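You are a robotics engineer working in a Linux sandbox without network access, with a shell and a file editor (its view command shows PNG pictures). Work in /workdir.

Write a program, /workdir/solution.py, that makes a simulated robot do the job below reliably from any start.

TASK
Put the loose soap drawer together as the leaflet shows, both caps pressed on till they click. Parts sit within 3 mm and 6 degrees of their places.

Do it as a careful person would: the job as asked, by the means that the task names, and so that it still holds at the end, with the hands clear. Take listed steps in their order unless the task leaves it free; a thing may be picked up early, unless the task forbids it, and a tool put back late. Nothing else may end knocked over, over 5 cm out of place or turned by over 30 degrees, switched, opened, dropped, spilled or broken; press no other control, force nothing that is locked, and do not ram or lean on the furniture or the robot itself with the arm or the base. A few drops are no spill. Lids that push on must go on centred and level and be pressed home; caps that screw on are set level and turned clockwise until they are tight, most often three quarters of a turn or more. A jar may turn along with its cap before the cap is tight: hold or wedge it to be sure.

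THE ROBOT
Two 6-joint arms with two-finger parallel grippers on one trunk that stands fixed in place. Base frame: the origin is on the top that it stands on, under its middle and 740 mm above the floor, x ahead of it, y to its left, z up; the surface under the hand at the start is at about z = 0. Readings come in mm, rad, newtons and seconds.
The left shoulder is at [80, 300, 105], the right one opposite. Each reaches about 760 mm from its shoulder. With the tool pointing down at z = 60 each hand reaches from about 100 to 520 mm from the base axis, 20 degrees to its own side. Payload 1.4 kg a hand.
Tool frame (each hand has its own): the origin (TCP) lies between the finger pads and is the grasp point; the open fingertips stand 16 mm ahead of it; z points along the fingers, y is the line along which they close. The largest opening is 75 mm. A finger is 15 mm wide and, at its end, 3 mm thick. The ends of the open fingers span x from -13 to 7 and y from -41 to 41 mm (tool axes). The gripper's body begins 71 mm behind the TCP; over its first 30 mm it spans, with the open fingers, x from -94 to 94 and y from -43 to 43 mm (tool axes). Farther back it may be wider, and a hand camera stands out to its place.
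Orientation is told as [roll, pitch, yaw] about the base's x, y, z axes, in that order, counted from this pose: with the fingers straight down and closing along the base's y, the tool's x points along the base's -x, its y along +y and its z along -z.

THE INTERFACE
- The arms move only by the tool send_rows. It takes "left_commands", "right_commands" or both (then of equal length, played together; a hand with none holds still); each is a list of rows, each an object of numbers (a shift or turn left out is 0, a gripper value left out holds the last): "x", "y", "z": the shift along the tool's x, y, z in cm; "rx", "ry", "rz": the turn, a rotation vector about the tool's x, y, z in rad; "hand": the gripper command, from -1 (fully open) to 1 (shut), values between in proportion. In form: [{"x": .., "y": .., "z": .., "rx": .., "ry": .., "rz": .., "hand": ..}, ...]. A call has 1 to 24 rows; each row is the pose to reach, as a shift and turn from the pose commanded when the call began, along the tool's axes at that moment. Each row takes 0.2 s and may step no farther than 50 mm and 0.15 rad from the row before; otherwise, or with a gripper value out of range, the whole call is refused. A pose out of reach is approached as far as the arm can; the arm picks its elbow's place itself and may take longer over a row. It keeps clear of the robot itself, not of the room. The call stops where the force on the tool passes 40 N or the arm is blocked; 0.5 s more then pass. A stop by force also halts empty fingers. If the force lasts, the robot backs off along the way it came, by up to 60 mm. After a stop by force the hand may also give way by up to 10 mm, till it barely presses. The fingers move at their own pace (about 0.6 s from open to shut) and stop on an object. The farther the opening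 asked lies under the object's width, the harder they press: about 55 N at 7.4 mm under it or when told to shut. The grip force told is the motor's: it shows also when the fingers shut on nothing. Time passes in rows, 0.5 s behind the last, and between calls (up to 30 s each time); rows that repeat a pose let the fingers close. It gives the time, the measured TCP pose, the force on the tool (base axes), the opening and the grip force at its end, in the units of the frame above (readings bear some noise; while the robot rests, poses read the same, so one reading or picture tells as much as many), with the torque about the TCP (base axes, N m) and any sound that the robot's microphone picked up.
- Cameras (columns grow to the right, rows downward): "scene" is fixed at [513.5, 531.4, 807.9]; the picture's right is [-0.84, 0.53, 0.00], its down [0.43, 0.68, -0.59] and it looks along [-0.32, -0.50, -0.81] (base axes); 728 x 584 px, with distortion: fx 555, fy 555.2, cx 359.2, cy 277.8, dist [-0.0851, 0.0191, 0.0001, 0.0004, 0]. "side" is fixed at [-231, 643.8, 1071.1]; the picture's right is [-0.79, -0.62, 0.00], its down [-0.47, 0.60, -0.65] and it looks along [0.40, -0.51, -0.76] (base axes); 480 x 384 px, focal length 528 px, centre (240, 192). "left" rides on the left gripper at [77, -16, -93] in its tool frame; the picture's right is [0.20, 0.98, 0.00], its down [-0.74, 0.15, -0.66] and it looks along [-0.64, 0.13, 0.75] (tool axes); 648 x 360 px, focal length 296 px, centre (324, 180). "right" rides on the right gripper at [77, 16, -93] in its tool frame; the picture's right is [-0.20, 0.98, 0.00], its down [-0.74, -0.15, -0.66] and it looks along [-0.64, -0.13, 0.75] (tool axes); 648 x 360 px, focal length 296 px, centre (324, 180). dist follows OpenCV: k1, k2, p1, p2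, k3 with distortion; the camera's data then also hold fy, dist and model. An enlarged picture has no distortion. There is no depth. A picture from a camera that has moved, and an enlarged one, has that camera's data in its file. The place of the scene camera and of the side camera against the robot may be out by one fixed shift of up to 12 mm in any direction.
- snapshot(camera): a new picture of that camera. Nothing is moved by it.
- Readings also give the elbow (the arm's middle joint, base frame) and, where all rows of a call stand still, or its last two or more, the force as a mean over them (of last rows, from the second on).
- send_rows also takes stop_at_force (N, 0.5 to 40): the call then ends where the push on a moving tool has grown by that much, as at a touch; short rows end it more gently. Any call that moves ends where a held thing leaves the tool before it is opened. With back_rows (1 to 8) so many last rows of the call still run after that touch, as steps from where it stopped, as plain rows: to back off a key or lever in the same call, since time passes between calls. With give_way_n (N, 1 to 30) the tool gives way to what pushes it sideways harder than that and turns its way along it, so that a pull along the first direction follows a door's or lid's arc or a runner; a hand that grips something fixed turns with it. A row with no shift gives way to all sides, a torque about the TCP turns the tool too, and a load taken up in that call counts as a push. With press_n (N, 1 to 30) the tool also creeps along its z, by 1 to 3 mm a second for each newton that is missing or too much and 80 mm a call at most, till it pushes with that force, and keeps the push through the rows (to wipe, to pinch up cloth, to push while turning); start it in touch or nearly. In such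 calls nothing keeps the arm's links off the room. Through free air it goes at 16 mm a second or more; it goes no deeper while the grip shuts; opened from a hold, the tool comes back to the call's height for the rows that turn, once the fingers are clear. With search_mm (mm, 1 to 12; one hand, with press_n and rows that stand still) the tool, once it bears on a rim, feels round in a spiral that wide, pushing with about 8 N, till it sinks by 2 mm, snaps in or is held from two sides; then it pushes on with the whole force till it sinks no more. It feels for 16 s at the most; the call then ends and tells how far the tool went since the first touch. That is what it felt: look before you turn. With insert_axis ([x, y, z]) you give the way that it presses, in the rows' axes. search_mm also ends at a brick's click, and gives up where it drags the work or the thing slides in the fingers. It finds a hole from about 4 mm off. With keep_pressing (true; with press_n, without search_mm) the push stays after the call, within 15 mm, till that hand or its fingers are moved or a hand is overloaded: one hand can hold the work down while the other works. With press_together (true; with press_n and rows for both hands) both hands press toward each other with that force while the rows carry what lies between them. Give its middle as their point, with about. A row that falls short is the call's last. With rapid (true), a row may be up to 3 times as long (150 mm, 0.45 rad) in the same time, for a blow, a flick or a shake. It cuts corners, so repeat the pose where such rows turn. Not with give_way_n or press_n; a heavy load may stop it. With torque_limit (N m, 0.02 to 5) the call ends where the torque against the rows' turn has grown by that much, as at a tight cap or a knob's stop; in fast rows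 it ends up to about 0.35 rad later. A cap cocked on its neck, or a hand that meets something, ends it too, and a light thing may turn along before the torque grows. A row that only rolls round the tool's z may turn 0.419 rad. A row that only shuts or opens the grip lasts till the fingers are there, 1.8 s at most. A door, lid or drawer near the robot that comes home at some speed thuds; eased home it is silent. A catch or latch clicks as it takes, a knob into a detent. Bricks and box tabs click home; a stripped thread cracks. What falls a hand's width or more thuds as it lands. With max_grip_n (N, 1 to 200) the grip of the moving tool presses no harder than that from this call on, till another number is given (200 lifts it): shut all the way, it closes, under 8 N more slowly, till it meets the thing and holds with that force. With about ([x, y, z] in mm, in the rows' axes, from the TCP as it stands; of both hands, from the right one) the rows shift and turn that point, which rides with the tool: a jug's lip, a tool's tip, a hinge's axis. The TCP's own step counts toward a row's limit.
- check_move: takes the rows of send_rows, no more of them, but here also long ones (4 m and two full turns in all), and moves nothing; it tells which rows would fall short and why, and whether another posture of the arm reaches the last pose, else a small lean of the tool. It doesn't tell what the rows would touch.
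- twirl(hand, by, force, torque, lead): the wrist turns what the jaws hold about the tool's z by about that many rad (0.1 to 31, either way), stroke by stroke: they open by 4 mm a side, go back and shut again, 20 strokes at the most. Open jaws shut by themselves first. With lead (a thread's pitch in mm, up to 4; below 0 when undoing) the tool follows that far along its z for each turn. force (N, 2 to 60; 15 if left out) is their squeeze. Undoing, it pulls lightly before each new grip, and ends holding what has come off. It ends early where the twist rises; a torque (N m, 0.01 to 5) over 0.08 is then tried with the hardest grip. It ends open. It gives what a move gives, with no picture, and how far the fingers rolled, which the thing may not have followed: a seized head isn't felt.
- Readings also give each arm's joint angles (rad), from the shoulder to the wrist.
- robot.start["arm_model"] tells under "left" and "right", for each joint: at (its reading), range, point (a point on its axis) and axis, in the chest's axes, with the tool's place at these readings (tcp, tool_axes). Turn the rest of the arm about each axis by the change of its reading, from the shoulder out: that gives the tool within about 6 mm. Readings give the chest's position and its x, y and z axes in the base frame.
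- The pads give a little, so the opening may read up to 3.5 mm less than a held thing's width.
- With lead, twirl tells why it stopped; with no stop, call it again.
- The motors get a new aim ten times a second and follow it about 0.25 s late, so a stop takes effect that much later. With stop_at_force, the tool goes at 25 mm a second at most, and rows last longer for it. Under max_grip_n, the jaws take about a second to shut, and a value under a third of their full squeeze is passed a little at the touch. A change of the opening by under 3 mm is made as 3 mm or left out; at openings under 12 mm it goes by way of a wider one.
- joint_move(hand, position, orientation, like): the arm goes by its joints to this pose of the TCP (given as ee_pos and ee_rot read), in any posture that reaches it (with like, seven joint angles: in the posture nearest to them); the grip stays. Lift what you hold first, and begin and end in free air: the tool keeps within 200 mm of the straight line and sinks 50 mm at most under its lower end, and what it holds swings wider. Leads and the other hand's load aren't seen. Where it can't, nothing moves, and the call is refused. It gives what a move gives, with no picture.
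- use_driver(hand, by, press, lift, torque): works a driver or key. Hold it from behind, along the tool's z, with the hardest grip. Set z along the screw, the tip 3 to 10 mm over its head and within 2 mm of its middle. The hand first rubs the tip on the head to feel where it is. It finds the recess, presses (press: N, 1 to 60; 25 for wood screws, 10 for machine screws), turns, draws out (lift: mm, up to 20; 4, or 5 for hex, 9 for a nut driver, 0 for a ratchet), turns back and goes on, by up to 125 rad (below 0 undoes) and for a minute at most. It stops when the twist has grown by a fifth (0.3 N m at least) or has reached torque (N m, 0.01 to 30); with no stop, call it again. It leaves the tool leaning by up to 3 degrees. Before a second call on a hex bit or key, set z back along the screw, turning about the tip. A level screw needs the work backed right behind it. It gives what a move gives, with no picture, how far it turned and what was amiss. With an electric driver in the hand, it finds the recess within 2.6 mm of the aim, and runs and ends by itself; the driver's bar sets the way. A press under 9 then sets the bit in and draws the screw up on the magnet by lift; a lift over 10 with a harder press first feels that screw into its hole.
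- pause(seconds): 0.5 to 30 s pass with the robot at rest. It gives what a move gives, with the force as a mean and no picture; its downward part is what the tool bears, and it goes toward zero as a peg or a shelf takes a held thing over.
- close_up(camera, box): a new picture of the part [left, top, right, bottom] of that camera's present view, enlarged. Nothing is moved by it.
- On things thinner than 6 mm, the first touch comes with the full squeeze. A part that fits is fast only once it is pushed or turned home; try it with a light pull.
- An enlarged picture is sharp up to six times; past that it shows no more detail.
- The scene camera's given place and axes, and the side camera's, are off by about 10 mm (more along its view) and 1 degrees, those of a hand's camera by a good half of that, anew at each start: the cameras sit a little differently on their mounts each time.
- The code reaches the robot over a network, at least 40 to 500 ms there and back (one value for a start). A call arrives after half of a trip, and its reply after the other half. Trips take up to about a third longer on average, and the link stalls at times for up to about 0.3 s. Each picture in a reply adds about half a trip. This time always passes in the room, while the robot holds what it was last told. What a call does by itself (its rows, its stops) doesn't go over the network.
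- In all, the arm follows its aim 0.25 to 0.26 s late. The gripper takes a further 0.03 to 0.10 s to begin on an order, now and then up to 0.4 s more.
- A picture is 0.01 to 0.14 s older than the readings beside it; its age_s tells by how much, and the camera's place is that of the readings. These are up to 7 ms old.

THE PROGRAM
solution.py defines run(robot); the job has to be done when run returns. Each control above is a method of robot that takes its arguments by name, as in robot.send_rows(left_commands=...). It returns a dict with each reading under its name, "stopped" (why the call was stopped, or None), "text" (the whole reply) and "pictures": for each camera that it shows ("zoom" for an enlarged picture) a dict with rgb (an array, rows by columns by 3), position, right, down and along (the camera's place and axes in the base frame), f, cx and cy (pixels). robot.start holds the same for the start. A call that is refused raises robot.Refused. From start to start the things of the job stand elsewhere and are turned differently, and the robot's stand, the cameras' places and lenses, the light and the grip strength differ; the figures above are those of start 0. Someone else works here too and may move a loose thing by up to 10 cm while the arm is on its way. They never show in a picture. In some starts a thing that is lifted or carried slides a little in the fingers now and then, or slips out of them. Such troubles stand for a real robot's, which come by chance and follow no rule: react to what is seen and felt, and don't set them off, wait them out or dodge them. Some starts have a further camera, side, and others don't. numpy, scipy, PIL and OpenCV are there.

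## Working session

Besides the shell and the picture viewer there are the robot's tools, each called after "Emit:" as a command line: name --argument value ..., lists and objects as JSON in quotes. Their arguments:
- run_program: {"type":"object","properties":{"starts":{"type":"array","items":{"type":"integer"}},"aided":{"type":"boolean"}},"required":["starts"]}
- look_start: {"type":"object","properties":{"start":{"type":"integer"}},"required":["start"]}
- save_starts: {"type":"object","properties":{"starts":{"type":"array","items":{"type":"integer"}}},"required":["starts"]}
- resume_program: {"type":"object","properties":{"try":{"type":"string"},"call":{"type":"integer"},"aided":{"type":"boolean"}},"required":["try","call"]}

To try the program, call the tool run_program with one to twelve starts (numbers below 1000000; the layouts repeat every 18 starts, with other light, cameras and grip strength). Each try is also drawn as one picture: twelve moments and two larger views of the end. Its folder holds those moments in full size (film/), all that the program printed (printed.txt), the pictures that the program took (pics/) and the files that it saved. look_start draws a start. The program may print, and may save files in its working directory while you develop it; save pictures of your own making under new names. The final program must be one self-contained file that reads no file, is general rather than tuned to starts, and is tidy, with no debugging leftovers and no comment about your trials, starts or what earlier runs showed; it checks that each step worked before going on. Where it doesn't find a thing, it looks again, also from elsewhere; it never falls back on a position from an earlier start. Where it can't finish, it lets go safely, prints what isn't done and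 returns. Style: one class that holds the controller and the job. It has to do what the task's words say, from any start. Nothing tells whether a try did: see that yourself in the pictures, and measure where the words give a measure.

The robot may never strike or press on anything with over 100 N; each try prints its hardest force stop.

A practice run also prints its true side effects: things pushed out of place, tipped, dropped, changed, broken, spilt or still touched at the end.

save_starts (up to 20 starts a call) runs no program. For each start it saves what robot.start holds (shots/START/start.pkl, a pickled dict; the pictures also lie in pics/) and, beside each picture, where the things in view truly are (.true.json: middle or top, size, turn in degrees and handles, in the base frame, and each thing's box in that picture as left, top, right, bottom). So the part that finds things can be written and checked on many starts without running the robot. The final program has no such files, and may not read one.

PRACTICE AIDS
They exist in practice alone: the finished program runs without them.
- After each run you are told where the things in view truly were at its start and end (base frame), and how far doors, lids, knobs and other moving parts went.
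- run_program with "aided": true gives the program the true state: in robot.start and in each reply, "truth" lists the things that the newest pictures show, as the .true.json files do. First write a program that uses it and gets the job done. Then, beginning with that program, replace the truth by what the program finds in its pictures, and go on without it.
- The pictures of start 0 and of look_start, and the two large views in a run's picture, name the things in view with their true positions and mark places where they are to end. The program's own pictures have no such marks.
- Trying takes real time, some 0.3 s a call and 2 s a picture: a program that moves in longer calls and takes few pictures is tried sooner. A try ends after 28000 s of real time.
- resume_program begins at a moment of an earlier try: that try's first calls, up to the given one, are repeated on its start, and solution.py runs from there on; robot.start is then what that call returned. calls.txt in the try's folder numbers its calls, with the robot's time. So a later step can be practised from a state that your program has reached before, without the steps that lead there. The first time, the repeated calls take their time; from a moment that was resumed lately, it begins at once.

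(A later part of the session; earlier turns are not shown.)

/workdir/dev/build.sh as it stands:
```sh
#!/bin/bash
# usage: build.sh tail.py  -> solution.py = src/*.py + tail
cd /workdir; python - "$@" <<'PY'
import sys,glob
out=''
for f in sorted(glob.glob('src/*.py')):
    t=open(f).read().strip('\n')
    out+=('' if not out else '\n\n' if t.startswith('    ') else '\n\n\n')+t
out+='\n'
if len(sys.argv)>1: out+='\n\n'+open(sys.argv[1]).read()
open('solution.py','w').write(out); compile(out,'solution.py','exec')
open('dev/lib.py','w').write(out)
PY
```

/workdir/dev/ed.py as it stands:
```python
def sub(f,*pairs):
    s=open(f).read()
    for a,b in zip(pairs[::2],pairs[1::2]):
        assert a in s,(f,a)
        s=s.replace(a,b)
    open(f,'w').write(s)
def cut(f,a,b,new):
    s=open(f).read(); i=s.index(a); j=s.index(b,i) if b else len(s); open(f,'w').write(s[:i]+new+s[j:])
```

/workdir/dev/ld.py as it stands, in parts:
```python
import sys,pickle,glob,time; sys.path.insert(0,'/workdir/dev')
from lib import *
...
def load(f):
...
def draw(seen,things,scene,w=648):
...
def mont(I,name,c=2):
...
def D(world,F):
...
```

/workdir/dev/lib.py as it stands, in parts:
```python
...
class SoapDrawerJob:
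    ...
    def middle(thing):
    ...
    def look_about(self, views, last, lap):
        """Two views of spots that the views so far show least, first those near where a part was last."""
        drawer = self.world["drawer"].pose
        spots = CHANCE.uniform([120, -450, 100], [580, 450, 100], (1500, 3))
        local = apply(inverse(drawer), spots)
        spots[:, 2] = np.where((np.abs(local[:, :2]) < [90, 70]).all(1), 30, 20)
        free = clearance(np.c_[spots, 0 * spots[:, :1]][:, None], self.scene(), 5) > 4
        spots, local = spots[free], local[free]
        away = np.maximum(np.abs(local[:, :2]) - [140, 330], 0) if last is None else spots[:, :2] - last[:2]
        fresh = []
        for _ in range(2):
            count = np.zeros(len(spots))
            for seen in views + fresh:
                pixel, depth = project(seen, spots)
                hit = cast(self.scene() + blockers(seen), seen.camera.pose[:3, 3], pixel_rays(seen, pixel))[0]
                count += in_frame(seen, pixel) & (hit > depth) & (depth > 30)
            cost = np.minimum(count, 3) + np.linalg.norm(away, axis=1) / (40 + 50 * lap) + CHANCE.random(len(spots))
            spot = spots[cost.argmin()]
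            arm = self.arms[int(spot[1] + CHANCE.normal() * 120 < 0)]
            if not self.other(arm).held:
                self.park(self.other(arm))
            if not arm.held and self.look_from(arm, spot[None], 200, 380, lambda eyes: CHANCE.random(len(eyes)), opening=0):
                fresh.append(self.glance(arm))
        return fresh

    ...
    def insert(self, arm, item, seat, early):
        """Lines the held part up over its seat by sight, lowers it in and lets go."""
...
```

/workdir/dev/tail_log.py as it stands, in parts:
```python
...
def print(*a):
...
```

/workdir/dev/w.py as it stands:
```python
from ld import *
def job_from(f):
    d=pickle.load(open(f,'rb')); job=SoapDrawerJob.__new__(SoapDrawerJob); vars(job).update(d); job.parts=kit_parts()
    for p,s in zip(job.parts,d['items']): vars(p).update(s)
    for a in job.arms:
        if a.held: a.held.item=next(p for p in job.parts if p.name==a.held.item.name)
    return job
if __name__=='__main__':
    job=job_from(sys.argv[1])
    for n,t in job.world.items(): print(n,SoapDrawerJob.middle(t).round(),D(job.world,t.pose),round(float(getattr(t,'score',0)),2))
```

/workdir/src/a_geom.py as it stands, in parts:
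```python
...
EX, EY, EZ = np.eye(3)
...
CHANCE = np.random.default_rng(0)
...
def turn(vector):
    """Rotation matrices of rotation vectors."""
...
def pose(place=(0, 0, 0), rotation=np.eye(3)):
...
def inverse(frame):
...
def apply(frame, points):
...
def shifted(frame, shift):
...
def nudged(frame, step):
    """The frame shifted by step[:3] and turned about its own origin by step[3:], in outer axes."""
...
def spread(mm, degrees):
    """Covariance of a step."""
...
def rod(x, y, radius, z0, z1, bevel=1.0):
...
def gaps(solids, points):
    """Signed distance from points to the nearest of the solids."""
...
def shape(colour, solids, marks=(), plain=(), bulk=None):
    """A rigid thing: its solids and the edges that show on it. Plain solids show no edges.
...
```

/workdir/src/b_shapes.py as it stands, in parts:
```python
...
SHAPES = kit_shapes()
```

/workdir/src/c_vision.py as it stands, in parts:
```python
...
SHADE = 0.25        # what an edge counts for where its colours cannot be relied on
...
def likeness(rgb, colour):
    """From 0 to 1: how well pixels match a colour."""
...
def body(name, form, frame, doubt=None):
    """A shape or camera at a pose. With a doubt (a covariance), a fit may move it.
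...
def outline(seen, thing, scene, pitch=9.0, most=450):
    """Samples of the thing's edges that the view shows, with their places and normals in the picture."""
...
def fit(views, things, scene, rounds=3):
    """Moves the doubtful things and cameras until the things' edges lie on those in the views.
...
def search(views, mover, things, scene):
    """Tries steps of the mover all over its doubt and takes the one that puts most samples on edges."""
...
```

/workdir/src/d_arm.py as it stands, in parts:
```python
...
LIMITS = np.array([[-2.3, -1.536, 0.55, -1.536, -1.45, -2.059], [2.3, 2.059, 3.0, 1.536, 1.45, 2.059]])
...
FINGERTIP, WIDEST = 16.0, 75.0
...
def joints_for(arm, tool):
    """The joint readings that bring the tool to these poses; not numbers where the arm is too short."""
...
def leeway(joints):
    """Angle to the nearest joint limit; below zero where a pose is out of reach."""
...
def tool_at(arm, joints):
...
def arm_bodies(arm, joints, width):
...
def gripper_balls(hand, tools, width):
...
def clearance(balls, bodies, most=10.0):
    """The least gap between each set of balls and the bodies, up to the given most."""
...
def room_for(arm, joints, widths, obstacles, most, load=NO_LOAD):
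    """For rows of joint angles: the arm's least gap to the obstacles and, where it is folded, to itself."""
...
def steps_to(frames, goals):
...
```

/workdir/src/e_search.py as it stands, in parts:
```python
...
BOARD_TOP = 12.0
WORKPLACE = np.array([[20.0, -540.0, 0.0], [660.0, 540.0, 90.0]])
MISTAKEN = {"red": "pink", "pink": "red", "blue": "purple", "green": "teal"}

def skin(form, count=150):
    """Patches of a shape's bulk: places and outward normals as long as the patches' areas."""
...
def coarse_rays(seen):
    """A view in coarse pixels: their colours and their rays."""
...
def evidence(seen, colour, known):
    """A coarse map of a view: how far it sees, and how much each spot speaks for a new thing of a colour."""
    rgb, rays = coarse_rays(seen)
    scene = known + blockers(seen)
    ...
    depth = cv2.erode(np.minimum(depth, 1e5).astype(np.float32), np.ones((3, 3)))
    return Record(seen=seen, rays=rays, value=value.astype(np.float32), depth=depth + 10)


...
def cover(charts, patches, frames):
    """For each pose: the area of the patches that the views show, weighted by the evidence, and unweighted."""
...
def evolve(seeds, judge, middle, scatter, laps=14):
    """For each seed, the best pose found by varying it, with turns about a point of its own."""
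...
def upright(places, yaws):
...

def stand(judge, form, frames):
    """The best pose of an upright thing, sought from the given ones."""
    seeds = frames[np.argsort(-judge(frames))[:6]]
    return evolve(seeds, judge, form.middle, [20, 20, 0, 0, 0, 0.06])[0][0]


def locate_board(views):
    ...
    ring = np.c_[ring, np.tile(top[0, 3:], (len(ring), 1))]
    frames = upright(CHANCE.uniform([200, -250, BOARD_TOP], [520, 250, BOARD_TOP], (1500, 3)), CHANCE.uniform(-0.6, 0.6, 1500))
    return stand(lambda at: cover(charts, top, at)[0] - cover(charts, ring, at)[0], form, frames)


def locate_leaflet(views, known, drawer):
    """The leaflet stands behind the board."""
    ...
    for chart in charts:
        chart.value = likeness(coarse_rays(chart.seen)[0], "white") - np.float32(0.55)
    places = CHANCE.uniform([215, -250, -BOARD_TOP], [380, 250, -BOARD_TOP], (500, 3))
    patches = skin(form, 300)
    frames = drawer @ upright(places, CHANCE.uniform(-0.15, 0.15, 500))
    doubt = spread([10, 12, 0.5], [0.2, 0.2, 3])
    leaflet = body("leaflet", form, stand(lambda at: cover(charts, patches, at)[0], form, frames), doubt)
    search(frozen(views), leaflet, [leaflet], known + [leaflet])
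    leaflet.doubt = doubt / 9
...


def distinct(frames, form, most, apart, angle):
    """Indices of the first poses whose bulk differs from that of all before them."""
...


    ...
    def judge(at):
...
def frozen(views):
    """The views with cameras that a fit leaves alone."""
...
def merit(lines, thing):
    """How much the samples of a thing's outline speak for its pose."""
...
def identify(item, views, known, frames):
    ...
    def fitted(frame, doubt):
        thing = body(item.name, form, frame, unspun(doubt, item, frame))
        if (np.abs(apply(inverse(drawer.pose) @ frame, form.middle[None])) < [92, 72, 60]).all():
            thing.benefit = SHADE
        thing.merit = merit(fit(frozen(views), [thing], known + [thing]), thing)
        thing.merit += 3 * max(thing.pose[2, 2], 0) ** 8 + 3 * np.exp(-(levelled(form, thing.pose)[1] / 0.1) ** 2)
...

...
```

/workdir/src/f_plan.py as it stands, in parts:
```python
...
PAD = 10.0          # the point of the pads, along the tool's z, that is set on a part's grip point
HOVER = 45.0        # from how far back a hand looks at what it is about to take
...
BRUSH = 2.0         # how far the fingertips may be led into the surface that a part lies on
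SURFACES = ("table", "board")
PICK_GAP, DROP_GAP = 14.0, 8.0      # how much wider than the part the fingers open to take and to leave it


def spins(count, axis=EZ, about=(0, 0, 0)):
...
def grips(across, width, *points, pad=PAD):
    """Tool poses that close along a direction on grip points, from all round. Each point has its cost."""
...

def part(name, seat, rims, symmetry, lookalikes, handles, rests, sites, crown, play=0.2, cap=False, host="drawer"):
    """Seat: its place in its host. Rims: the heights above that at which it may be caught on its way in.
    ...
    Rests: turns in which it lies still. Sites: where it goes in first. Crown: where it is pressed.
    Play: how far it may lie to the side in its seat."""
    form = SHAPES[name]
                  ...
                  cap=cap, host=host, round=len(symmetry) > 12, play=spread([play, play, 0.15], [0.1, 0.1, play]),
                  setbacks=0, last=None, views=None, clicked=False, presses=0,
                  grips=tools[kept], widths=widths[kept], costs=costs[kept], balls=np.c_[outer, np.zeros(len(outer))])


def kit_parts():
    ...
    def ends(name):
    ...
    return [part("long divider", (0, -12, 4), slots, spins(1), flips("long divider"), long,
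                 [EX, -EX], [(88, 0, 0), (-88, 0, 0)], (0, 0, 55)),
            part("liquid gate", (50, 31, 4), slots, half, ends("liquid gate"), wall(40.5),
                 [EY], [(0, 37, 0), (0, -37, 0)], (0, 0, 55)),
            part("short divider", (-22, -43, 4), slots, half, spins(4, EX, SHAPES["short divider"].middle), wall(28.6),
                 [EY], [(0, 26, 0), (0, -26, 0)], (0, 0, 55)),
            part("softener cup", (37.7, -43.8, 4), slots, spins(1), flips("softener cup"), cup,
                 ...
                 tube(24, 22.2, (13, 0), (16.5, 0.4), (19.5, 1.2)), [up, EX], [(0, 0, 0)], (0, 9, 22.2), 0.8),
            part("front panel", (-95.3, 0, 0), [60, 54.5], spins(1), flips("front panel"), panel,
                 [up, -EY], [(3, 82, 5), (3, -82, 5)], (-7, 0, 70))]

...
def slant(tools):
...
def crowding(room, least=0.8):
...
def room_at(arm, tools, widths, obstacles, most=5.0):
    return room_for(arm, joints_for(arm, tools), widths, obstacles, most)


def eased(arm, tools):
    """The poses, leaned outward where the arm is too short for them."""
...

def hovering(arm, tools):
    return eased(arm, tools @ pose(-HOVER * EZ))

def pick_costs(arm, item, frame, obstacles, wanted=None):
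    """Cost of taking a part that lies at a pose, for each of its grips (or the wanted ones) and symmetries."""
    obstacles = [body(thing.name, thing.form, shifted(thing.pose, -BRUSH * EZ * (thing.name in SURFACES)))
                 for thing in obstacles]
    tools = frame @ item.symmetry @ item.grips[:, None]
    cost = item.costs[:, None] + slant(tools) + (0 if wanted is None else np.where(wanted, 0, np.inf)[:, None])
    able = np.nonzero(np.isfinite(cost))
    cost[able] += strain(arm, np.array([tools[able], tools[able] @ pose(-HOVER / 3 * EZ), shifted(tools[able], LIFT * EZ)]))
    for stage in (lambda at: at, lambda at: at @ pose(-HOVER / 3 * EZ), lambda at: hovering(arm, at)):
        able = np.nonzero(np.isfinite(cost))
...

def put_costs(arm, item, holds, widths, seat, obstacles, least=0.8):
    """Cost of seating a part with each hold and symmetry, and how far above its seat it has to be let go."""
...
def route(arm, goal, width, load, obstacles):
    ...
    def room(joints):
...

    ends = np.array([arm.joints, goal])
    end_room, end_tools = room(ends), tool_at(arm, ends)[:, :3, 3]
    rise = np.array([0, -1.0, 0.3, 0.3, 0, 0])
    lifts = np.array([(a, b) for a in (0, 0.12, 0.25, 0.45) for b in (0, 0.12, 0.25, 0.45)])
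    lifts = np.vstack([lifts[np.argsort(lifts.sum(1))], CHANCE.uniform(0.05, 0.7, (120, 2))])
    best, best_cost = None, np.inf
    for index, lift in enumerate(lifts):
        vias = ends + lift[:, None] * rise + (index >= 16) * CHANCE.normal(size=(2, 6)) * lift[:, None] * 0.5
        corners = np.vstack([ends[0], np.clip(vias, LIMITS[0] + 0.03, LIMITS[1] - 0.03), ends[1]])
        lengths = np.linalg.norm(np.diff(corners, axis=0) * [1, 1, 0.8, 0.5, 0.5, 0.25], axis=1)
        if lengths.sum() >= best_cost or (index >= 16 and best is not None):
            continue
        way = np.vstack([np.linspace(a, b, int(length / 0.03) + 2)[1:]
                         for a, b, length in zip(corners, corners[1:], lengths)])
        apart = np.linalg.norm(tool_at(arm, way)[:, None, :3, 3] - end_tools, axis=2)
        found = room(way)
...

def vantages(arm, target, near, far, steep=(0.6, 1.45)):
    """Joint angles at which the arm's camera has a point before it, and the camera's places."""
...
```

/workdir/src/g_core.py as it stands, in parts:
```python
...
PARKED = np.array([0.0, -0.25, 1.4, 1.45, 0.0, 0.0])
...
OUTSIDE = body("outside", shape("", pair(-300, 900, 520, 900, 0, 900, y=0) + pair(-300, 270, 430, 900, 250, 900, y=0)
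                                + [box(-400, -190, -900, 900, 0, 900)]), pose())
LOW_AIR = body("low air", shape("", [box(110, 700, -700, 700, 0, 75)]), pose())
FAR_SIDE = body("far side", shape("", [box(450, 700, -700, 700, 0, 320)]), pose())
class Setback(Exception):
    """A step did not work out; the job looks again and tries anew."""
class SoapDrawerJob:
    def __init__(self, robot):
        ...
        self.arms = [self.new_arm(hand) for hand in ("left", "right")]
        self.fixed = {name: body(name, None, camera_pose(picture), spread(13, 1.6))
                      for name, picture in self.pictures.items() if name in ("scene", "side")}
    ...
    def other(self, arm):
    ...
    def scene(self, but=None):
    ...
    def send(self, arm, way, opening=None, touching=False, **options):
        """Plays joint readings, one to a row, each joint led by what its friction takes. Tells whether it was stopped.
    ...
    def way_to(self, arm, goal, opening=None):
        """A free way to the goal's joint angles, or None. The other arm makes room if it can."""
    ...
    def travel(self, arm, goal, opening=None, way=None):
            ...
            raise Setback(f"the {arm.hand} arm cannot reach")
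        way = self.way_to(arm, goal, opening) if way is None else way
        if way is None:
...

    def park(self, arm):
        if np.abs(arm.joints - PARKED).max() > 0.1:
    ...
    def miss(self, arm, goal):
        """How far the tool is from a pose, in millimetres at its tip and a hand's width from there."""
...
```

```bash
cd /workdir && cp -r src /workdir/dev/src_020 && cat > /tmp/e1.py <<'E'
import sys; sys.path.insert(0,'/workdir/dev')
from ed import *
# leaflet
sub('src/e_search.py',
'''    return Record(seen=seen, rays=rays, value=value.astype(np.float32), depth=depth + 10)''',
'''    return Record(seen=seen, rays=rays, value=value.astype(np.float32), depth=depth + 10,
                  bare=(which < 0) | (behind == "wood"))''',
'''def stand(judge, form, frames):
    """The best pose of an upright thing, sought from the given ones."""
    seeds = frames[np.argsort(-judge(frames))[:6]]
    return evolve(seeds, judge, form.middle, [20, 20, 0, 0, 0, 0.06])[0][0]
''',
'''def stand(judge, form, origin, low, high, swing):
    """The best pose of an upright thing, between bounds that are counted from an origin."""
    def bounded(frames):
        places = (inverse(origin) @ frames)[..., :2, 3]
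        return np.where(((places > low[:2]) & (places < high[:2])).all(-1), judge(frames), -np.inf)

    seeds = origin @ upright(CHANCE.uniform(low, high, (1500, 3)), CHANCE.uniform(-swing, swing, 1500))
    return evolve(seeds[np.argsort(-judge(seeds))[:6]], bounded, form.middle, [20, 20, 0, 0, 0, 0.06])[0][0]
''',
'''    frames = upright(CHANCE.uniform([200, -250, BOARD_TOP], [520, 250, BOARD_TOP], (1500, 3)), CHANCE.uniform(-0.6, 0.6, 1500))
    return stand(lambda at: cover(charts, top, at)[0] - cover(charts, ring, at)[0], form, frames)
''',
'''    return stand(lambda at: cover(charts, top, at)[0] - cover(charts, ring, at)[0], form,
                 pose(), [200, -280, BOARD_TOP], [520, 280, BOARD_TOP], 0.6)
''',
'''        chart.value = likeness(coarse_rays(chart.seen)[0], "white") - np.float32(0.55)
    places = CHANCE.uniform([215, -250, -BOARD_TOP], [380, 250, -BOARD_TOP], (500, 3))
    patches = skin(form, 300)
    frames = drawer @ upright(places, CHANCE.uniform(-0.15, 0.15, 500))
    doubt = spread([10, 12, 0.5], [0.2, 0.2, 3])
    leaflet = body("leaflet", form, stand(lambda at: cover(charts, patches, at)[0], form, frames), doubt)
''',
'''        chart.value = np.minimum(likeness(coarse_rays(chart.seen)[0], "white") - np.float32(0.55), chart.bare)
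    patches, doubt = skin(form, 300), spread([10, 12, 0.5], [0.2, 0.2, 3])
    frame = stand(lambda at: cover(charts, patches, at)[0], form,
                  drawer, [205, -250, -BOARD_TOP], [380, 250, -BOARD_TOP], 0.15)
    leaflet = body("leaflet", form, frame, doubt)
''',
'''        if (np.abs(apply(inverse(drawer.pose) @ frame, form.middle[None])) < [92, 72, 60]).all():
            thing.benefit = SHADE
''',
'''        place = np.abs(apply(inverse(drawer.pose) @ frame, form.middle[None])[0])
        if (place < HOLLOW).all() or (place > SHAPES["board"].high)[:2].any():
            thing.benefit = SHADE
''',
'''MISTAKEN = ''','''HOLLOW = np.array([92.0, 72.0, 60.0])       # the drawer's inside, from its origin
MISTAKEN = ''')
E
python3 /tmp/e1.py; dev/build.sh; cd dev; cat > t.py <<'E'
from ld import *
import json
for s in (180,181,182,183,184,185,186,188):
    views,world=load(f'../runs/020_start{s}/fp21.pkl')
    T={t['name']:t for f in glob.glob(f'../shots/{s%18}/pics/*.true.json') for t in (lambda j: j if isinstance(j,list) else j.get('things',j))(json.load(open(f)))}
    old=world.pop('leaflet'); t=time.time()
    new=locate_leaflet(views,list(world.values()),world['drawer'].pose)
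    print(s,D(world,old.pose),D(world,new.pose),new.pose[:2,3].round(),{k:v for k,v in T['soap drawer leaflet'].items() if k in('middle','turn','top')},round(time.time()-t,1))
E
python3 t.py
```

```text
180 [258.2 -16.  -11. ][-0.3  0.4  2.6] [257.  -15.6 -11.3][-0.2  0.1  3.2] [612. 108.] {} 0.9
181 [249.1  29.9 -11.9][-0.2 -0.  -6.5] [258.6  32.5 -11.6][ 0.1 -0.1 -5.4] [543. 127.] {} 0.8
182 [258.9  17.9 -11.6][-0.1  0.1  0.7] [258.3  18.1 -11.1][-0.1  0.2  0.7] [603. -35.] {} 0.8
183 [242.4  23.  -11.5][-0.   0.1 -7.5] [239.3  22.8 -11.4][-0.1 -0.1 -8.3] [585.  89.] {} 0.8
184 [258.8 -52.6 -11.5][-0.1 -0.  -0.6] [259.2 -52.7 -11.4][-0.1  0.  -0.6] [590. -22.] {} 0.9
185 [259.7 -20.6 -11.8][-0.1 -0.1  0.1] [259.9 -20.4 -11.3][ 0.1 -0.3  0.2] [638.  34.] {} 0.8
186 [111.2 -22.4 -11.9][0.1 0.  8.4] [261.2  -9.8 -11.8][ 0.   0.  -3.6] [633.  54.] {} 0.9
188 [263.1  20.  -11.6][-0.1  0.2 -1.4] [262.9  20.1 -11.5][-0.   0.2 -1.4] [645. -14.] {} 0.8
```

```bash
cd /workdir/dev; cat > t.py <<'E'
from ld import *
import json
for s in range(18):
    T={t['name']:t for f in glob.glob(f'../shots/{s%18}/pics/*.true.json') for t in (lambda j: j if isinstance(j,list) else j.get('things',j))(json.load(open(f)))}
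    if s==0: print(T['soap drawer leaflet'],T['soap drawer'])
    l=T.get('soap drawer leaflet'); d=T.get('soap drawer')
    print(s,[v for k,v in l.items() if k not in('name','box','size','size_mm')] if l else None,[v for k,v in d.items() if k not in('name','box','size','size_mm')] if d else None)
E
python3 t.py
```

```text
{'name': 'soap drawer leaflet', 'centre': [607.0, 107.0, 133.0], 'size': [420.0, 193.0, 265.0], 'yaw': -85.0, 'tilt': 0, 'foot_top_z': [0.0, 265.0], 'box': [0, 149, 319, 360]} {'name': 'soap drawer', 'centre': [352.0, 114.0, 42.0], 'size': [164.0, 190.0, 60.0], 'yaw': -88.0, 'tilt': 0, 'foot_top_z': [12.0, 72.0], 'box': [0, 0, 172, 156]}
0 [[607.0, 107.0, 133.0], -85.0, 0, [0.0, 265.0]] [[352.0, 114.0, 42.0], -88.0, 0, [12.0, 72.0]]
1 [[547.0, 124.0, 133.0], -90.0, 0, [0.0, 265.0]] [[285.0, 90.0, 42.0], -89.0, 0, [12.0, 72.0]]
2 [[588.0, -33.0, 133.0], -96.0, 0, [0.0, 265.0]] [[342.0, -21.0, 42.0], -97.0, 0, [12.0, 72.0]]
3 [[599.0, 90.0, 133.0], -92.0, 0, [0.0, 265.0]] [[346.0, 59.0, 42.0], -89.0, 0, [12.0, 72.0]]
4 [[585.0, -21.0, 133.0], -84.0, 0, [0.0, 265.0]] [[324.0, -2.0, 42.0], -83.0, 0, [12.0, 72.0]]
5 [[635.0, 34.0, 133.0], -79.0, 0, [0.0, 265.0]] [[377.0, 9.0, 42.0], -80.0, 0, [12.0, 72.0]]
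6 [[620.0, 52.0, 133.0], -85.0, 0, [0.0, 265.0]] [[372.0, 25.0, 42.0], -82.0, 0, [12.0, 72.0]]
7 [[590.0, -89.0, 133.0], -104.0, 0, [0.0, 265.0]] [[343.0, -53.0, 42.0], -103.0, 0, [12.0, 72.0]]
8 [[642.0, -13.0, 133.0], -106.0, 0, [0.0, 265.0]] [[383.0, 33.0, 42.0], -104.0, 0, [12.0, 72.0]]
9 [[654.0, 6.0, 133.0], -100.0, 0, [0.0, 265.0]] [[406.0, 48.0, 42.0], -101.0, 0, [12.0, 72.0]]
10 [[622.0, -8.0, 133.0], -90.0, 0, [0.0, 265.0]] [[359.0, 7.0, 42.0], -91.0, 0, [12.0, 72.0]]
11 [[604.0, 10.0, 133.0], -97.0, 0, [0.0, 265.0]] [[364.0, 75.0, 42.0], -99.0, 0, [12.0, 72.0]]
12 [[637.0, 65.0, 133.0], -96.0, 0, [0.0, 265.0]] [[380.0, 96.0, 42.0], -96.0, 0, [12.0, 72.0]]
13 [[592.0, 108.0, 133.0], -89.0, 0, [0.0, 265.0]] [[344.0, 16.0, 42.0], -87.0, 0, [12.0, 72.0]]
14 [[626.0, 42.0, 133.0], -88.0, 0, [0.0, 265.0]] [[376.0, 33.0, 42.0], -88.0, 0, [12.0, 72.0]]
15 [[621.0, 59.0, 133.0], -96.0, 0, [0.0, 265.0]] [[361.0, 84.0, 42.0], -97.0, 0, [12.0, 72.0]]
16 [[591.0, 113.0, 133.0], -79.0, 0, [0.0, 265.0]] [[351.0, 77.0, 42.0], -80.0, 0, [12.0, 72.0]]
17 [[662.0, 105.0, 133.0], -103.0, 0, [0.0, 265.0]] [[388.0, 45.0, 42.0], -101.0, 0, [12.0, 72.0]]
```

```bash
cd /workdir/dev; cat > t.py <<'E'
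from ld import *
I=[]
for s in (182,183,186):
    views,world=load(f'../runs/020_start{s}/fp21.pkl')
    old=world.pop('leaflet')
    new=locate_leaflet(views,list(world.values()),world['drawer'].pose)
    n=[len(outline(v,new,list(world.values())+[new]).index) for v in views]
    for i in np.argsort(n)[::-1][:2]: I.append(draw(views[i],[new],list(world.values())+[new]))
mont(I,'/workdir/v/a.jpg')
E
python3 t.py
```

```text
(no output)
```

View /workdir/v/a.jpg

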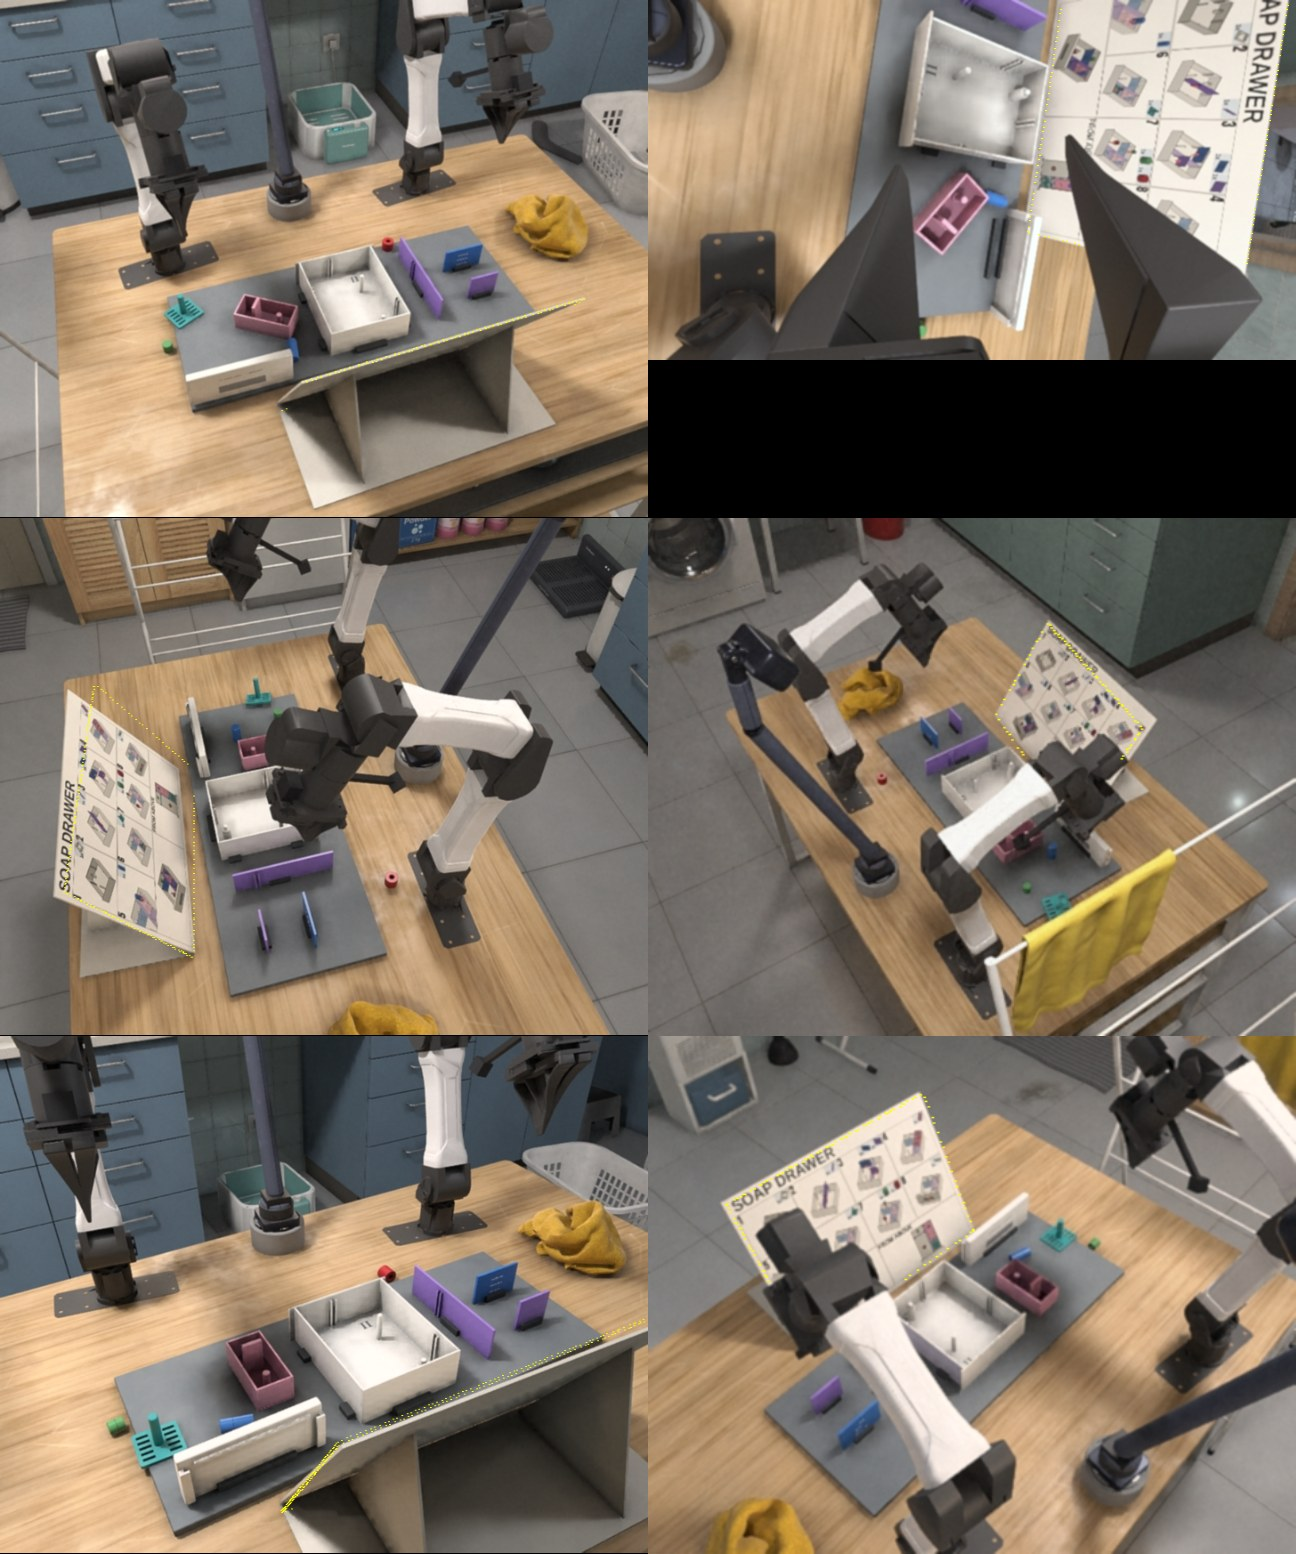

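```bash
cd /workdir && cat > /tmp/e1.py <<'E'
import sys; sys.path.insert(0,'/workdir/dev')
from ed import *
cut('src/e_search.py','''    patches, doubt = skin(form, 300), spread([10''','''def distinct(''',
'''    patches, found = skin(form, 300), []
    frame = stand(lambda at: cover(charts, patches, at)[0], form,
                  drawer, [205, -250, -BOARD_TOP], [380, 250, -BOARD_TOP], 0.15)
    for reach in (10, 20, 35):
        leaflet = body("leaflet", form, frame, spread([reach, reach, 0.5], [0.2, 0.2, 1 + reach / 5]))
        search(frozen(views), leaflet, [leaflet], known + [leaflet])
        leaflet.doubt = spread([4, 4, 0.2], [0.1, 0.1, 1])
        found.append((merit(fit(frozen(views), [leaflet], known + [leaflet]), leaflet), leaflet.pose))
    return body("leaflet", form, max(found, key=lambda each: each[0])[1])


''')
E
python3 /tmp/e1.py; dev/build.sh; cd dev; cat > t.py <<'E'
from ld import *
for s in (180,181,182,183,184,185,186,188):
    views,world=load(f'../runs/020_start{s}/fp21.pkl')
    old=world.pop('leaflet'); t=time.time()
    new=locate_leaflet(views,list(world.values()),world['drawer'].pose)
    print(s,D(world,old.pose),D(world,new.pose),new.pose[:2,3].round(),world['drawer'].pose[:3,3].round(),round(time.time()-t,1))
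E
python3 t.py
```

```text
180 [258.2 -16.  -11. ][-0.3  0.4  2.6] [264.8 -14.8 -11.4][0.1 0.3 3.4] [620. 109.] [354. 115.  12.] 1.1
181 [249.1  29.9 -11.9][-0.2 -0.  -6.5] [264.6  30.6 -11.7][-0.   0.5 -1. ] [549. 125.] [285.  91.  12.] 1.2
182 [258.9  17.9 -11.6][-0.1  0.1  0.7] [258.8  18.4 -11.1][-0.   0.1  0.7] [603. -35.] [344. -21.  12.] 1.1
183 [242.4  23.  -11.5][-0.   0.1 -7.5] [255.   24.6 -11.8][ 0.1  0.2 -3.3] [600.  91.] [346.  60.  12.] 1.1
184 [258.8 -52.6 -11.5][-0.1 -0.  -0.6] [263.3 -56.2 -11.6][-0.2  0.1  1.6] [595. -25.] [327.  -3.  12.] 1.1
185 [259.7 -20.6 -11.8][-0.1 -0.1  0.1] [261.2 -20.7 -11.7][-0.  -0.4 -0. ] [639.  34.] [378.   9.  12.] 1.1
186 [111.2 -22.4 -11.9][0.1 0.  8.4] [263.2 -10.1 -12. ][ 0.   0.2 -3.6] [635.  54.] [373.  24.  12.] 1.3
188 [263.1  20.  -11.6][-0.1  0.2 -1.4] [262.7  19.9 -11.1][-0.1  0.4 -1.4] [644. -14.] [385.  33.  12.] 1.1
```

```bash
cd /workdir && cat > /tmp/e1.py <<'E'
import sys; sys.path.insert(0,'/workdir/dev')
from ed import *
sub('src/f_plan.py',
'''PICK_GAP, DROP_GAP = 14.0, 8.0      # how much wider than the part the fingers open to take and to leave it
''','''PICK_GAP, DROP_GAP = 14.0, 8.0      # how much wider than the part the fingers open to take and to leave it
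PAD_SPOTS = np.array([(x, 0, z) for z in np.arange(15.5, 4, -1) for x in np.arange(5.5, 0.87 * z - 19, -3)])
''',
'''crown, play=0.2, cap=False, host="drawer"):''','''crown, play=0.2, cap=False, host="drawer",
         rack=None):''',
'''    Play: how far it may lie to the side in its seat."""''','''    Play: how far it may lie to the side in its seat. Rack: its place between clips on the board."""''',
'''                  setbacks=0, last=None''','''                  rack=rack, setbacks=0, last=None''',
'''[(88, 0, 0), (-88, 0, 0)], (0, 0, 55)),''','''[(88, 0, 0), (-88, 0, 0)], (0, 0, 55), rack=(-10, 145, 0)),''',
'''[(0, 37, 0), (0, -37, 0)], (0, 0, 55)),''','''[(0, 37, 0), (0, -37, 0)], (0, 0, 55), rack=(-30, 250, 0)),''',
'''[(0, 26, 0), (0, -26, 0)], (0, 0, 55)),''','''[(0, 26, 0), (0, -26, 0)], (0, 0, 55), rack=(50, 250, 0)),''',
'''(-95.3, 0, 0), [60, 54.5]''','''(-95.2, 0, 1.8), [58.2, 52.7]''',
'''    return room_for(arm, joints_for(arm, tools), widths, obstacles, most)
''','''    return room_for(arm, joints_for(arm, tools), widths, obstacles + arm.neighbour, most)
''',
'''def pick_costs(arm, item, frame, obstacles, wanted=None):''','''def sunken(thing):
    """The thing with its floor a little lower, as the fingertips may brush what a part lies on."""
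    if thing.name not in (*SURFACES, "drawer"):
        return thing
    *others, floor = sorted(thing.form.solids, key=lambda solid: (solid.high - solid.low)[:2].prod())
    floor = Record(**{**vars(floor), "high": floor.high - BRUSH * EZ, "low": floor.low - 20 * EZ})
    return body(thing.name, Record(**{**vars(thing.form), "solids": others + [floor]}), thing.pose)


def pick_costs(arm, item, frame, obstacles, wanted=None):''',
'''    obstacles = [body(thing.name, thing.form, shifted(thing.pose, -BRUSH * EZ * (thing.name in SURFACES)))
                 for thing in obstacles]
    tools = frame @ item.symmetry @ item.grips[:, None]
''','''    tools, obstacles = frame @ item.symmetry @ item.grips[:, None], [sunken(thing) for thing in obstacles]
''',
'''def put_costs(''','''def tight_grip(arm, item, frame, shifts, obstacles):
    """Varies a part's usual grips to find one for a tight place, after the part is moved by one of the shifts.

    The fingers open little and may come askew. The grip will do if its margin is above zero."""
    own, obstacles = [body(item.name, item.form, pose())], [sunken(thing) for thing in obstacles]
    usual = (item.symmetry @ item.grips[:, None]).reshape(-1, 4, 4)
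    widths = item.widths.repeat(len(item.symmetry))

    def aims(index, steps):
        return usual[index] @ nudged(pose(PAD * EZ), steps) @ pose(-PAD * EZ)

    def judge(index, shift, steps):
        aim, opening = aims(index, steps), np.minimum(widths[index] + DROP_GAP, WIDEST)
        tools, inset = shifted(frame @ aim, shift), np.outer(widths[index] / 2 - 1.5, EY)[:, None]
        bite = np.min([(gaps(item.form.solids, apply(aims(index, steps * [1, 0, 1, 1, 1, 1]), PAD_SPOTS + side * inset))
                        < 0).sum(1) for side in (1, -1)], axis=0)
        margins = np.array([bite / 4 - 1.2, clearance(gripper_balls(arm.hand, aim, opening), own) - 1.5,
                            50 * leeway(joints_for(arm, np.array([tools, shifted(tools, 30 * EZ)]))).min(0) - 2,
                            -10 * tools[:, 2, 2] - 5, room_at(arm, tools, opening, obstacles) + 0.3,
                            room_at(arm, tools @ pose(-HOVER / 3 * EZ), opening, obstacles)])
        off = np.linalg.norm(aim[:, :3, 3] - item.form.middle, axis=1) + 2 * np.linalg.norm(shift, axis=1)
        return margins.min(0), (np.minimum(margins.min(0), 2.2) + 0.1 * np.minimum(margins, 4).sum(0)
                                - 3 * np.hypot(steps[:, 3], steps[:, 5]) - 0.01 * off)

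    index = CHANCE.choice(np.flatnonzero(np.isfinite(slant(frame @ usual))), 3000)
    shift, steps = CHANCE.choice(shifts, len(index)), np.zeros((len(index), 6))
    for lap in range(12):
        scatter = np.array([2 + item.form.radius / 4, 1.5, 3, 0.12, 0.15, 0.06]) * 0.86 ** lap
        steps = steps + CHANCE.normal(size=steps.shape) * scatter * (CHANCE.random(steps.shape) < 0.35)
        margin, merit = judge(index, shift, steps)
        order = np.argsort(-merit)
        top = order[np.sort(np.unique(np.c_[index, shift][order], axis=0, return_index=True)[1])[:50 - 4 * lap]]
        margin, merit, index, shift, steps = (column[top].repeat(600 // len(top), 0)
                                              for column in (margin, merit, index, shift, steps))
    return Record(arm=arm, margin=margin[0], merit=merit[0], shift=shift[0], grip=usual[index[0]],
                  width=widths[index[0]], aim=aims(index[0], steps[0]))


def put_costs(''')
cut('src/f_plan.py','''    ends = np.array([arm.joints, goal])''','''        way = np.vstack([np.linspace''',
'''    ends = np.array([arm.joints, goal])
    end_room, end_tools = room(ends), tool_at(arm, ends)
    above = np.concatenate([ends[:, None] + np.outer([0, 0.12, 0.25, 0.45], [0, -1.0, 0.3, 0.3, 0, 0]),
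                            joints_for(arm, shifted(end_tools[:, None], np.outer([20, 50, 90, 140], EZ)))], 1)
    firsts, lasts = (vias[~np.isnan(vias).any(1)] for vias in above)
    plans = np.array([(a, (a + b) / 2, b) for a in firsts for b in lasts])
    detours = CHANCE.choice(plans, 120) + CHANCE.normal(size=(120, 3, 6)) * CHANCE.choice([0, 0.15, 0.35], (120, 3, 1))
    best, best_cost = None, np.inf
    for index, vias in enumerate([*plans, *detours]):
        corners = np.vstack([ends[0], np.clip(vias, LIMITS[0] + 0.03, LIMITS[1] - 0.03), ends[1]])
        lengths = np.linalg.norm(np.diff(corners, axis=0) * [1, 1, 0.8, 0.5, 0.5, 0.25], axis=1)
        if lengths.sum() >= best_cost or (index >= len(plans) and best is not None):
            continue
''')
sub('src/f_plan.py','''[:, None, :3, 3] - end_tools, axis=2)''','''[:, None, :3, 3] - end_tools[:, :3, 3], axis=2)''')
sub('src/g_core.py',
'''        self.fixed = {name''','''        for arm, other in (self.arms, self.arms[::-1]):
            arm.neighbour = [body("berth", BERTH, other.base), *arm_bodies(other, PARKED, WIDEST)]
        self.fixed = {name''',
'''LOW_AIR = ''','''BERTH = shape("", [rod(0, 0, 66, -105, 330)])       # what the robot keeps free round the foot of an arm
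LOW_AIR = ''')
cut('src/g_core.py','''        way = self.way_to(arm, goal, opening) if way is None else way''','''    def park(''',
'''        for _ in range(2):
            way = self.way_to(arm, goal, opening) if way is None else way
            if way is None:
                raise Setback(f"the {arm.hand} arm has no free way")
            arm.slip, arm.moves = pose(), 0
            if self.send(arm, paced(arm, np.vstack([arm.joints, way])), opening):
                raise Setback(f"the {arm.hand} arm was stopped on its way: {self.reply['stopped']}")
            if self.miss(arm, tool_at(arm, goal)) < 12:
                return
            way = None
        raise Setback(f"the {arm.hand} arm fell short")

''')
sub('src/f_plan.py','''def vantages(''','''def paced(arm, way):
    """A way of joint angles cut into rows, with a gentle start and end."""
    steps = steps_to(tool_at(arm.nominal, way[:-1]), tool_at(arm.nominal, way[1:]))
    rows = np.maximum(np.linalg.norm(steps[:, :3], axis=1) / 38, np.linalg.norm(steps[:, 3:], axis=1) / 0.115)
    rows = np.r_[0, rows.cumsum()]
    speeds = np.r_[0.4, 0.8, np.ones(int(rows[-1])), 0.7, 0.3].cumsum()
    return np.array([np.interp(speeds * rows[-1] / speeds[-1], rows, angles) for angles in way.T]).T


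def vantages(''')
E
python3 /tmp/e1.py; dev/build.sh; cd dev; cat >> w.py <<'E'
E
python3 - <<'E'
s=open('/workdir/dev/w.py').read()
s=s.replace("    return job\n","    for arm, other in (job.arms, job.arms[::-1]): arm.neighbour = [body('berth', BERTH, other.base), *arm_bodies(other, PARKED, WIDEST)]\n    return job\n",1)
open('/workdir/dev/w.py','w').write(s)
E
cat > t.py <<'E'
from w import *
def show(job,item,frame,shifts,gone=()):
    obs=[t for t in job.scene(item.name) if t.name not in gone]+[OUTSIDE]
    for arm in job.arms:
        t=time.time(); r=tight_grip(arm,item,frame,shifts,obs)
        print('  ',arm.hand,round(r.margin,1),round(r.merit,1),r.shift.round(),r.width,r.aim[:3,3].round(),(frame@r.aim)[:3,2],round(pick_costs(arm,item,frame,obs).min(),1),round(time.time()-t,1))
def at(job,p,r): return job.world['drawer'].pose@pose(p,turn(np.radians(r)))
Z=np.zeros((1,3))
job=job_from('../runs/020_start180/ck_long.pkl')
print('long'); show(job,job.parts[0],at(job,[-75.1,140.9,7.3],[85.1,-4.3,-3.7]),Z)
job=job_from('../runs/020_start185/ck_long.pkl')
print('long in drawer'); show(job,job.parts[0],at(job,[-13.2,-9.2,35.2],[89.5,15.6,-13.3]),Z)
job=job_from('../runs/020_start180/ck_liquid.pkl')
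F=at(job,[18.7,53.8,6.2],[64.3,-72.6,64.3])
print('gate'); show(job,job.parts[1],F,Z); show(job,job.parts[1],F,np.outer([0,-3,-6],EY)); show(job,job.parts[1],F,Z,['long divider']); show(job,job.parts[1],F,np.outer([0,-8,-16,-24],EY),['long divider'])
job=job_from('../runs/020_start183/bw322.pkl')
print('float'); show(job,job.parts[7],job.world['level float'].pose,Z)
E
python3 t.py
```

```text
long
   left 2.5 3.4 [0. 0. 0.] 55 [-76.  12.  29.] [ 0.02 -0.01 -1.  ] inf 2.5
   right -1.2 -0.6 [0. 0. 0.] 55 [-29.  16.  34.] [ 0.09  0.21 -0.97] inf 1.7
long in drawer
   left 1.4 2.1 [0. 0. 0.] 55 [20.  9. 24.] [ 0.1  -0.2  -0.98] inf 2.2
   right 1.2 2.3 [0. 0. 0.] 55 [ 7. 10. 24.] [ 0.08 -0.13 -0.99] inf 2.5
gate
   left -1.2 -0.1 [0. 0. 0.] 55 [50. 13. 26.] [ 0.47 -0.04 -0.88] inf 3.4
   right -1.2 -0.6 [0. 0. 0.] 55 [ 39. -42.  37.] [ 0.55  0.1  -0.83] inf 2.7
   left 1.4 2.1 [-0. -6. -0.] 55 [ 15. -33.  29.] [ 0.23  0.   -0.97] inf 3.1
   right -1.2 -0.0 [-0. -6. -0.] 55 [ 26. -15.  35.] [ 0.44  0.06 -0.9 ] inf 2.8
   left 0.6 1.8 [0. 0. 0.] 55 [ 14. -10.  29.] [-0.02  0.06 -1.  ] inf 3.1
   right -1.2 0.2 [0. 0. 0.] 55 [24.  4. 34.] [ 0.41  0.06 -0.91] inf 2.5
   left 2.5 3.9 [-0. -8. -0.] 55 [ 14. -10.  28.] [ 0.    0.01 -1.  ] inf 3.3
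   right 2.2 3.2 [ -0. -24.  -0.] 55 [14. 14. 27.] [ 0.05 -0.   -1.  ] inf 2.8
float
   left 2.6 4.3 [0. 0. 0.] 24.0 [ 4.  4. 21.] [-0.42 -0.24 -0.87] 2.2 2.7
   right 2.3 3.4 [0. 0. 0.] 24.0 [ 7. -3. 32.] [-0.48  0.38 -0.79] inf 1.8
```

```bash
cd /workdir/dev; cat > t2.py <<'E'
from w import *
def at(job,p,r): return job.world['drawer'].pose@pose(p,turn(np.radians(r)))
job=job_from('../runs/020_start180/ck_liquid.pkl')
F=at(job,[18.7,53.8,6.2],[64.3,-72.6,64.3]); item=job.parts[1]; arm=job.arms[0]
obs=job.scene(item.name)+[OUTSIDE]
print(D(job.world,job.world['long divider'].pose), (inverse(job.world['drawer'].pose)@F).round(2))
for k in range(3):
    r=tight_grip(arm,item,F,np.outer([-6],EY),obs); T=shifted(F@r.aim,r.shift)
    print(r.margin,(inverse(job.world['drawer'].pose)@T).round(2))
    b=gripper_balls('left',inverse(job.world['drawer'].pose)@T,63); 
    if r.margin>0: print(b[(b[:,2]>45)&(b[:,2]<66)].round(1)); break
E
python3 t2.py
```

```text
[  0.5 -12.4   4.2][-0.1 -0.1  0.1] [[-0.   -0.99 -0.12 18.7 ]
 [-0.    0.12 -0.99 53.8 ]
 [ 1.   -0.   -0.    6.2 ]
 [ 0.    0.    0.    1.  ]]
1.2709450721740723 [[-0.98  0.08  0.19 47.14]
 [ 0.08  1.   -0.   15.22]
 [-0.19  0.01 -0.98 20.72]
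 [ 0.    0.    0.    1.  ]]
[[ 38.8  50.7  47.5   2. ]
 [ 37.7  51.4  53.4   2.2]
 [ 36.7  52.2  59.3   2.5]
 [ 39.6  60.6  47.7   2. ]
 [ 38.6  62.9  53.6   2.2]
 [ 37.7  65.1  59.5   2.5]
 [ 60.4  48.2  45.5   1.8]
 [ 62.3  48.8  52.    2. ]
 [ 64.2  49.3  58.5   2.2]
 [ 66.1  49.8  64.9   2.5]
 [ 61.1  56.7  45.6   1.8]
 [ 63.1  58.7  52.1   2. ]
 [ 65.1  60.8  58.6   2.2]
 [ 67.1  62.8  65.1   2.5]
 [ 83.7  46.4  49.9   1.8]
 [ 88.3  46.7  56.9   2. ]
 [ 92.8  47.   63.9   2.2]
 [ 84.3  54.8  50.    1.8]
 [ 89.   56.6  57.    2. ]
 [ 93.7  58.4  64.    2.2]
 [ 33.3 -19.1  46.7   2. ]
 [ 32.1 -19.9  52.6   2.2]
 [ 31.  -20.6  58.5   2.5]
 [ 32.5 -29.1  46.6   2. ]
 [ 31.2 -31.3  52.4   2.2]
 [ 30.  -33.5  58.3   2.5]
 [ 56.8 -21.   51.1   2. ]
 [ 58.6 -22.   57.6   2.2]
 [ 60.4 -23.   64.    2.5]
 [ 56.  -31.   51.    2. ]
 [ 57.7 -33.5  57.5   2.2]
 [ 59.3 -35.9  63.9   2.5]
 [ 78.3 -21.9  49.1   1.8]
 [ 82.8 -23.1  56.1   2. ]
 [ 87.2 -24.3  63.    2.2]
 [ 77.7 -30.4  49.    1.8]
 [ 82.  -33.1  55.9   2. ]
 [ 86.3 -35.8  62.9   2.2]]
```

```bash
cd /workdir && cat > /tmp/e1.py <<'E'
import sys; sys.path.insert(0,'/workdir/dev')
from ed import *
cut('src/f_plan.py','''    for stage in (lambda at: at,''','''def tight_grip''',
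'''    for back, gap in ((0, PICK_GAP), (0, 3), (HOVER / 3, PICK_GAP), (HOVER, PICK_GAP)):
        able = np.nonzero(np.isfinite(cost))
        at, widths = tools[able] @ pose(-back * EZ), np.minimum(item.widths[able[0]] + gap, WIDEST)
        cost[able] += crowding(room_at(arm, eased(arm, at) if back == HOVER else at, widths, obstacles)) * gap / PICK_GAP
    return cost


''')
cut('src/f_plan.py','''def hovering(''','''def sunken''','')
cut('src/f_plan.py','''        bite = np.min([(gaps''','''        off = np.linalg.norm(aim''',
'''        pads = gaps(item.form.solids, apply(aims(index, steps * [1, 0, 1, 1, 1, 1]), PAD_SPOTS + [inset, -inset]))
        margins = np.array([((pads < 0).sum(-1) / 4 - 1.2 - 3 * np.maximum(pads.min(-1), 0)).min(0),
                            clearance(gripper_balls(arm.hand, aim, opening), own) - 1.5,
                            50 * leeway(joints_for(arm, np.array([tools, shifted(tools, 30 * EZ)]))).min(0) - 2,
                            -10 * tools[:, 2, 2] - 5,
                            room_at(arm, tools, opening, obstacles) + 0.3,
                            room_at(arm, tools, widths[index], obstacles) + 0.3,
                            room_at(arm, tools @ pose(-HOVER / 3 * EZ), opening, obstacles)])
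''')
E
python3 /tmp/e1.py; dev/build.sh; cd dev; python3 t.py
```

```text
long
   left 2.3 3.8 [0. 0. 0.] 55 [-78.  12.  28.] [ 0.01 -0.02 -1.  ] inf 3.9
   right 0.2 0.2 [0. 0. 0.] 55 [-31.  10.  31.] [ 0.13  0.15 -0.98] inf 2.0
long in drawer
   left 1.6 3.0 [0. 0. 0.] 55 [14. 10. 25.] [ 0.01 -0.17 -0.99] inf 2.9
   right 1.6 3.1 [0. 0. 0.] 55 [ 9.  9. 25.] [ 0.11 -0.16 -0.98] inf 3.6
gate
   left -2.9 -2.5 [0. 0. 0.] 55 [12. -1. 27.] [ 0.13  0.   -0.99] inf 5.2
   right -2.7 -3.0 [0. 0. 0.] 55 [17. 10. 29.] [ 0.49  0.01 -0.87] inf 4.4
   left -0.3 0.4 [-0. -6. -0.] 55 [ 14. -31.  31.] [ 0.16  0.02 -0.99] inf 5.4
   right -1.5 -1.6 [-0. -6. -0.] 55 [ 15. -33.  29.] [ 0.44  0.09 -0.89] inf 4.5
   left 0.8 2.2 [0. 0. 0.] 55 [ 15. -15.  29.] [ 0.02  0.05 -1.  ] inf 4.7
   right -1.0 -0.5 [0. 0. 0.] 55 [ 16. -11.  30.] [ 0.39  0.12 -0.91] inf 4.0
   left 2.3 4.1 [-0. -8. -0.] 55 [14. -7. 28.] [ 0.03  0.   -1.  ] inf 4.7
   right 2.1 3.4 [ -0. -24.  -0.] 55 [15. 11. 28.] [ 0.06 -0.   -1.  ] inf 4.2
float
   left 2.6 4.7 [0. 0. 0.] 24.0 [ 4.  4. 19.] [-0.43 -0.25 -0.87] 2.4 3.5
   right 2.4 3.7 [0. 0. 0.] 24.0 [ 9. -2. 30.] [-0.5   0.3  -0.81] inf 2.4
```

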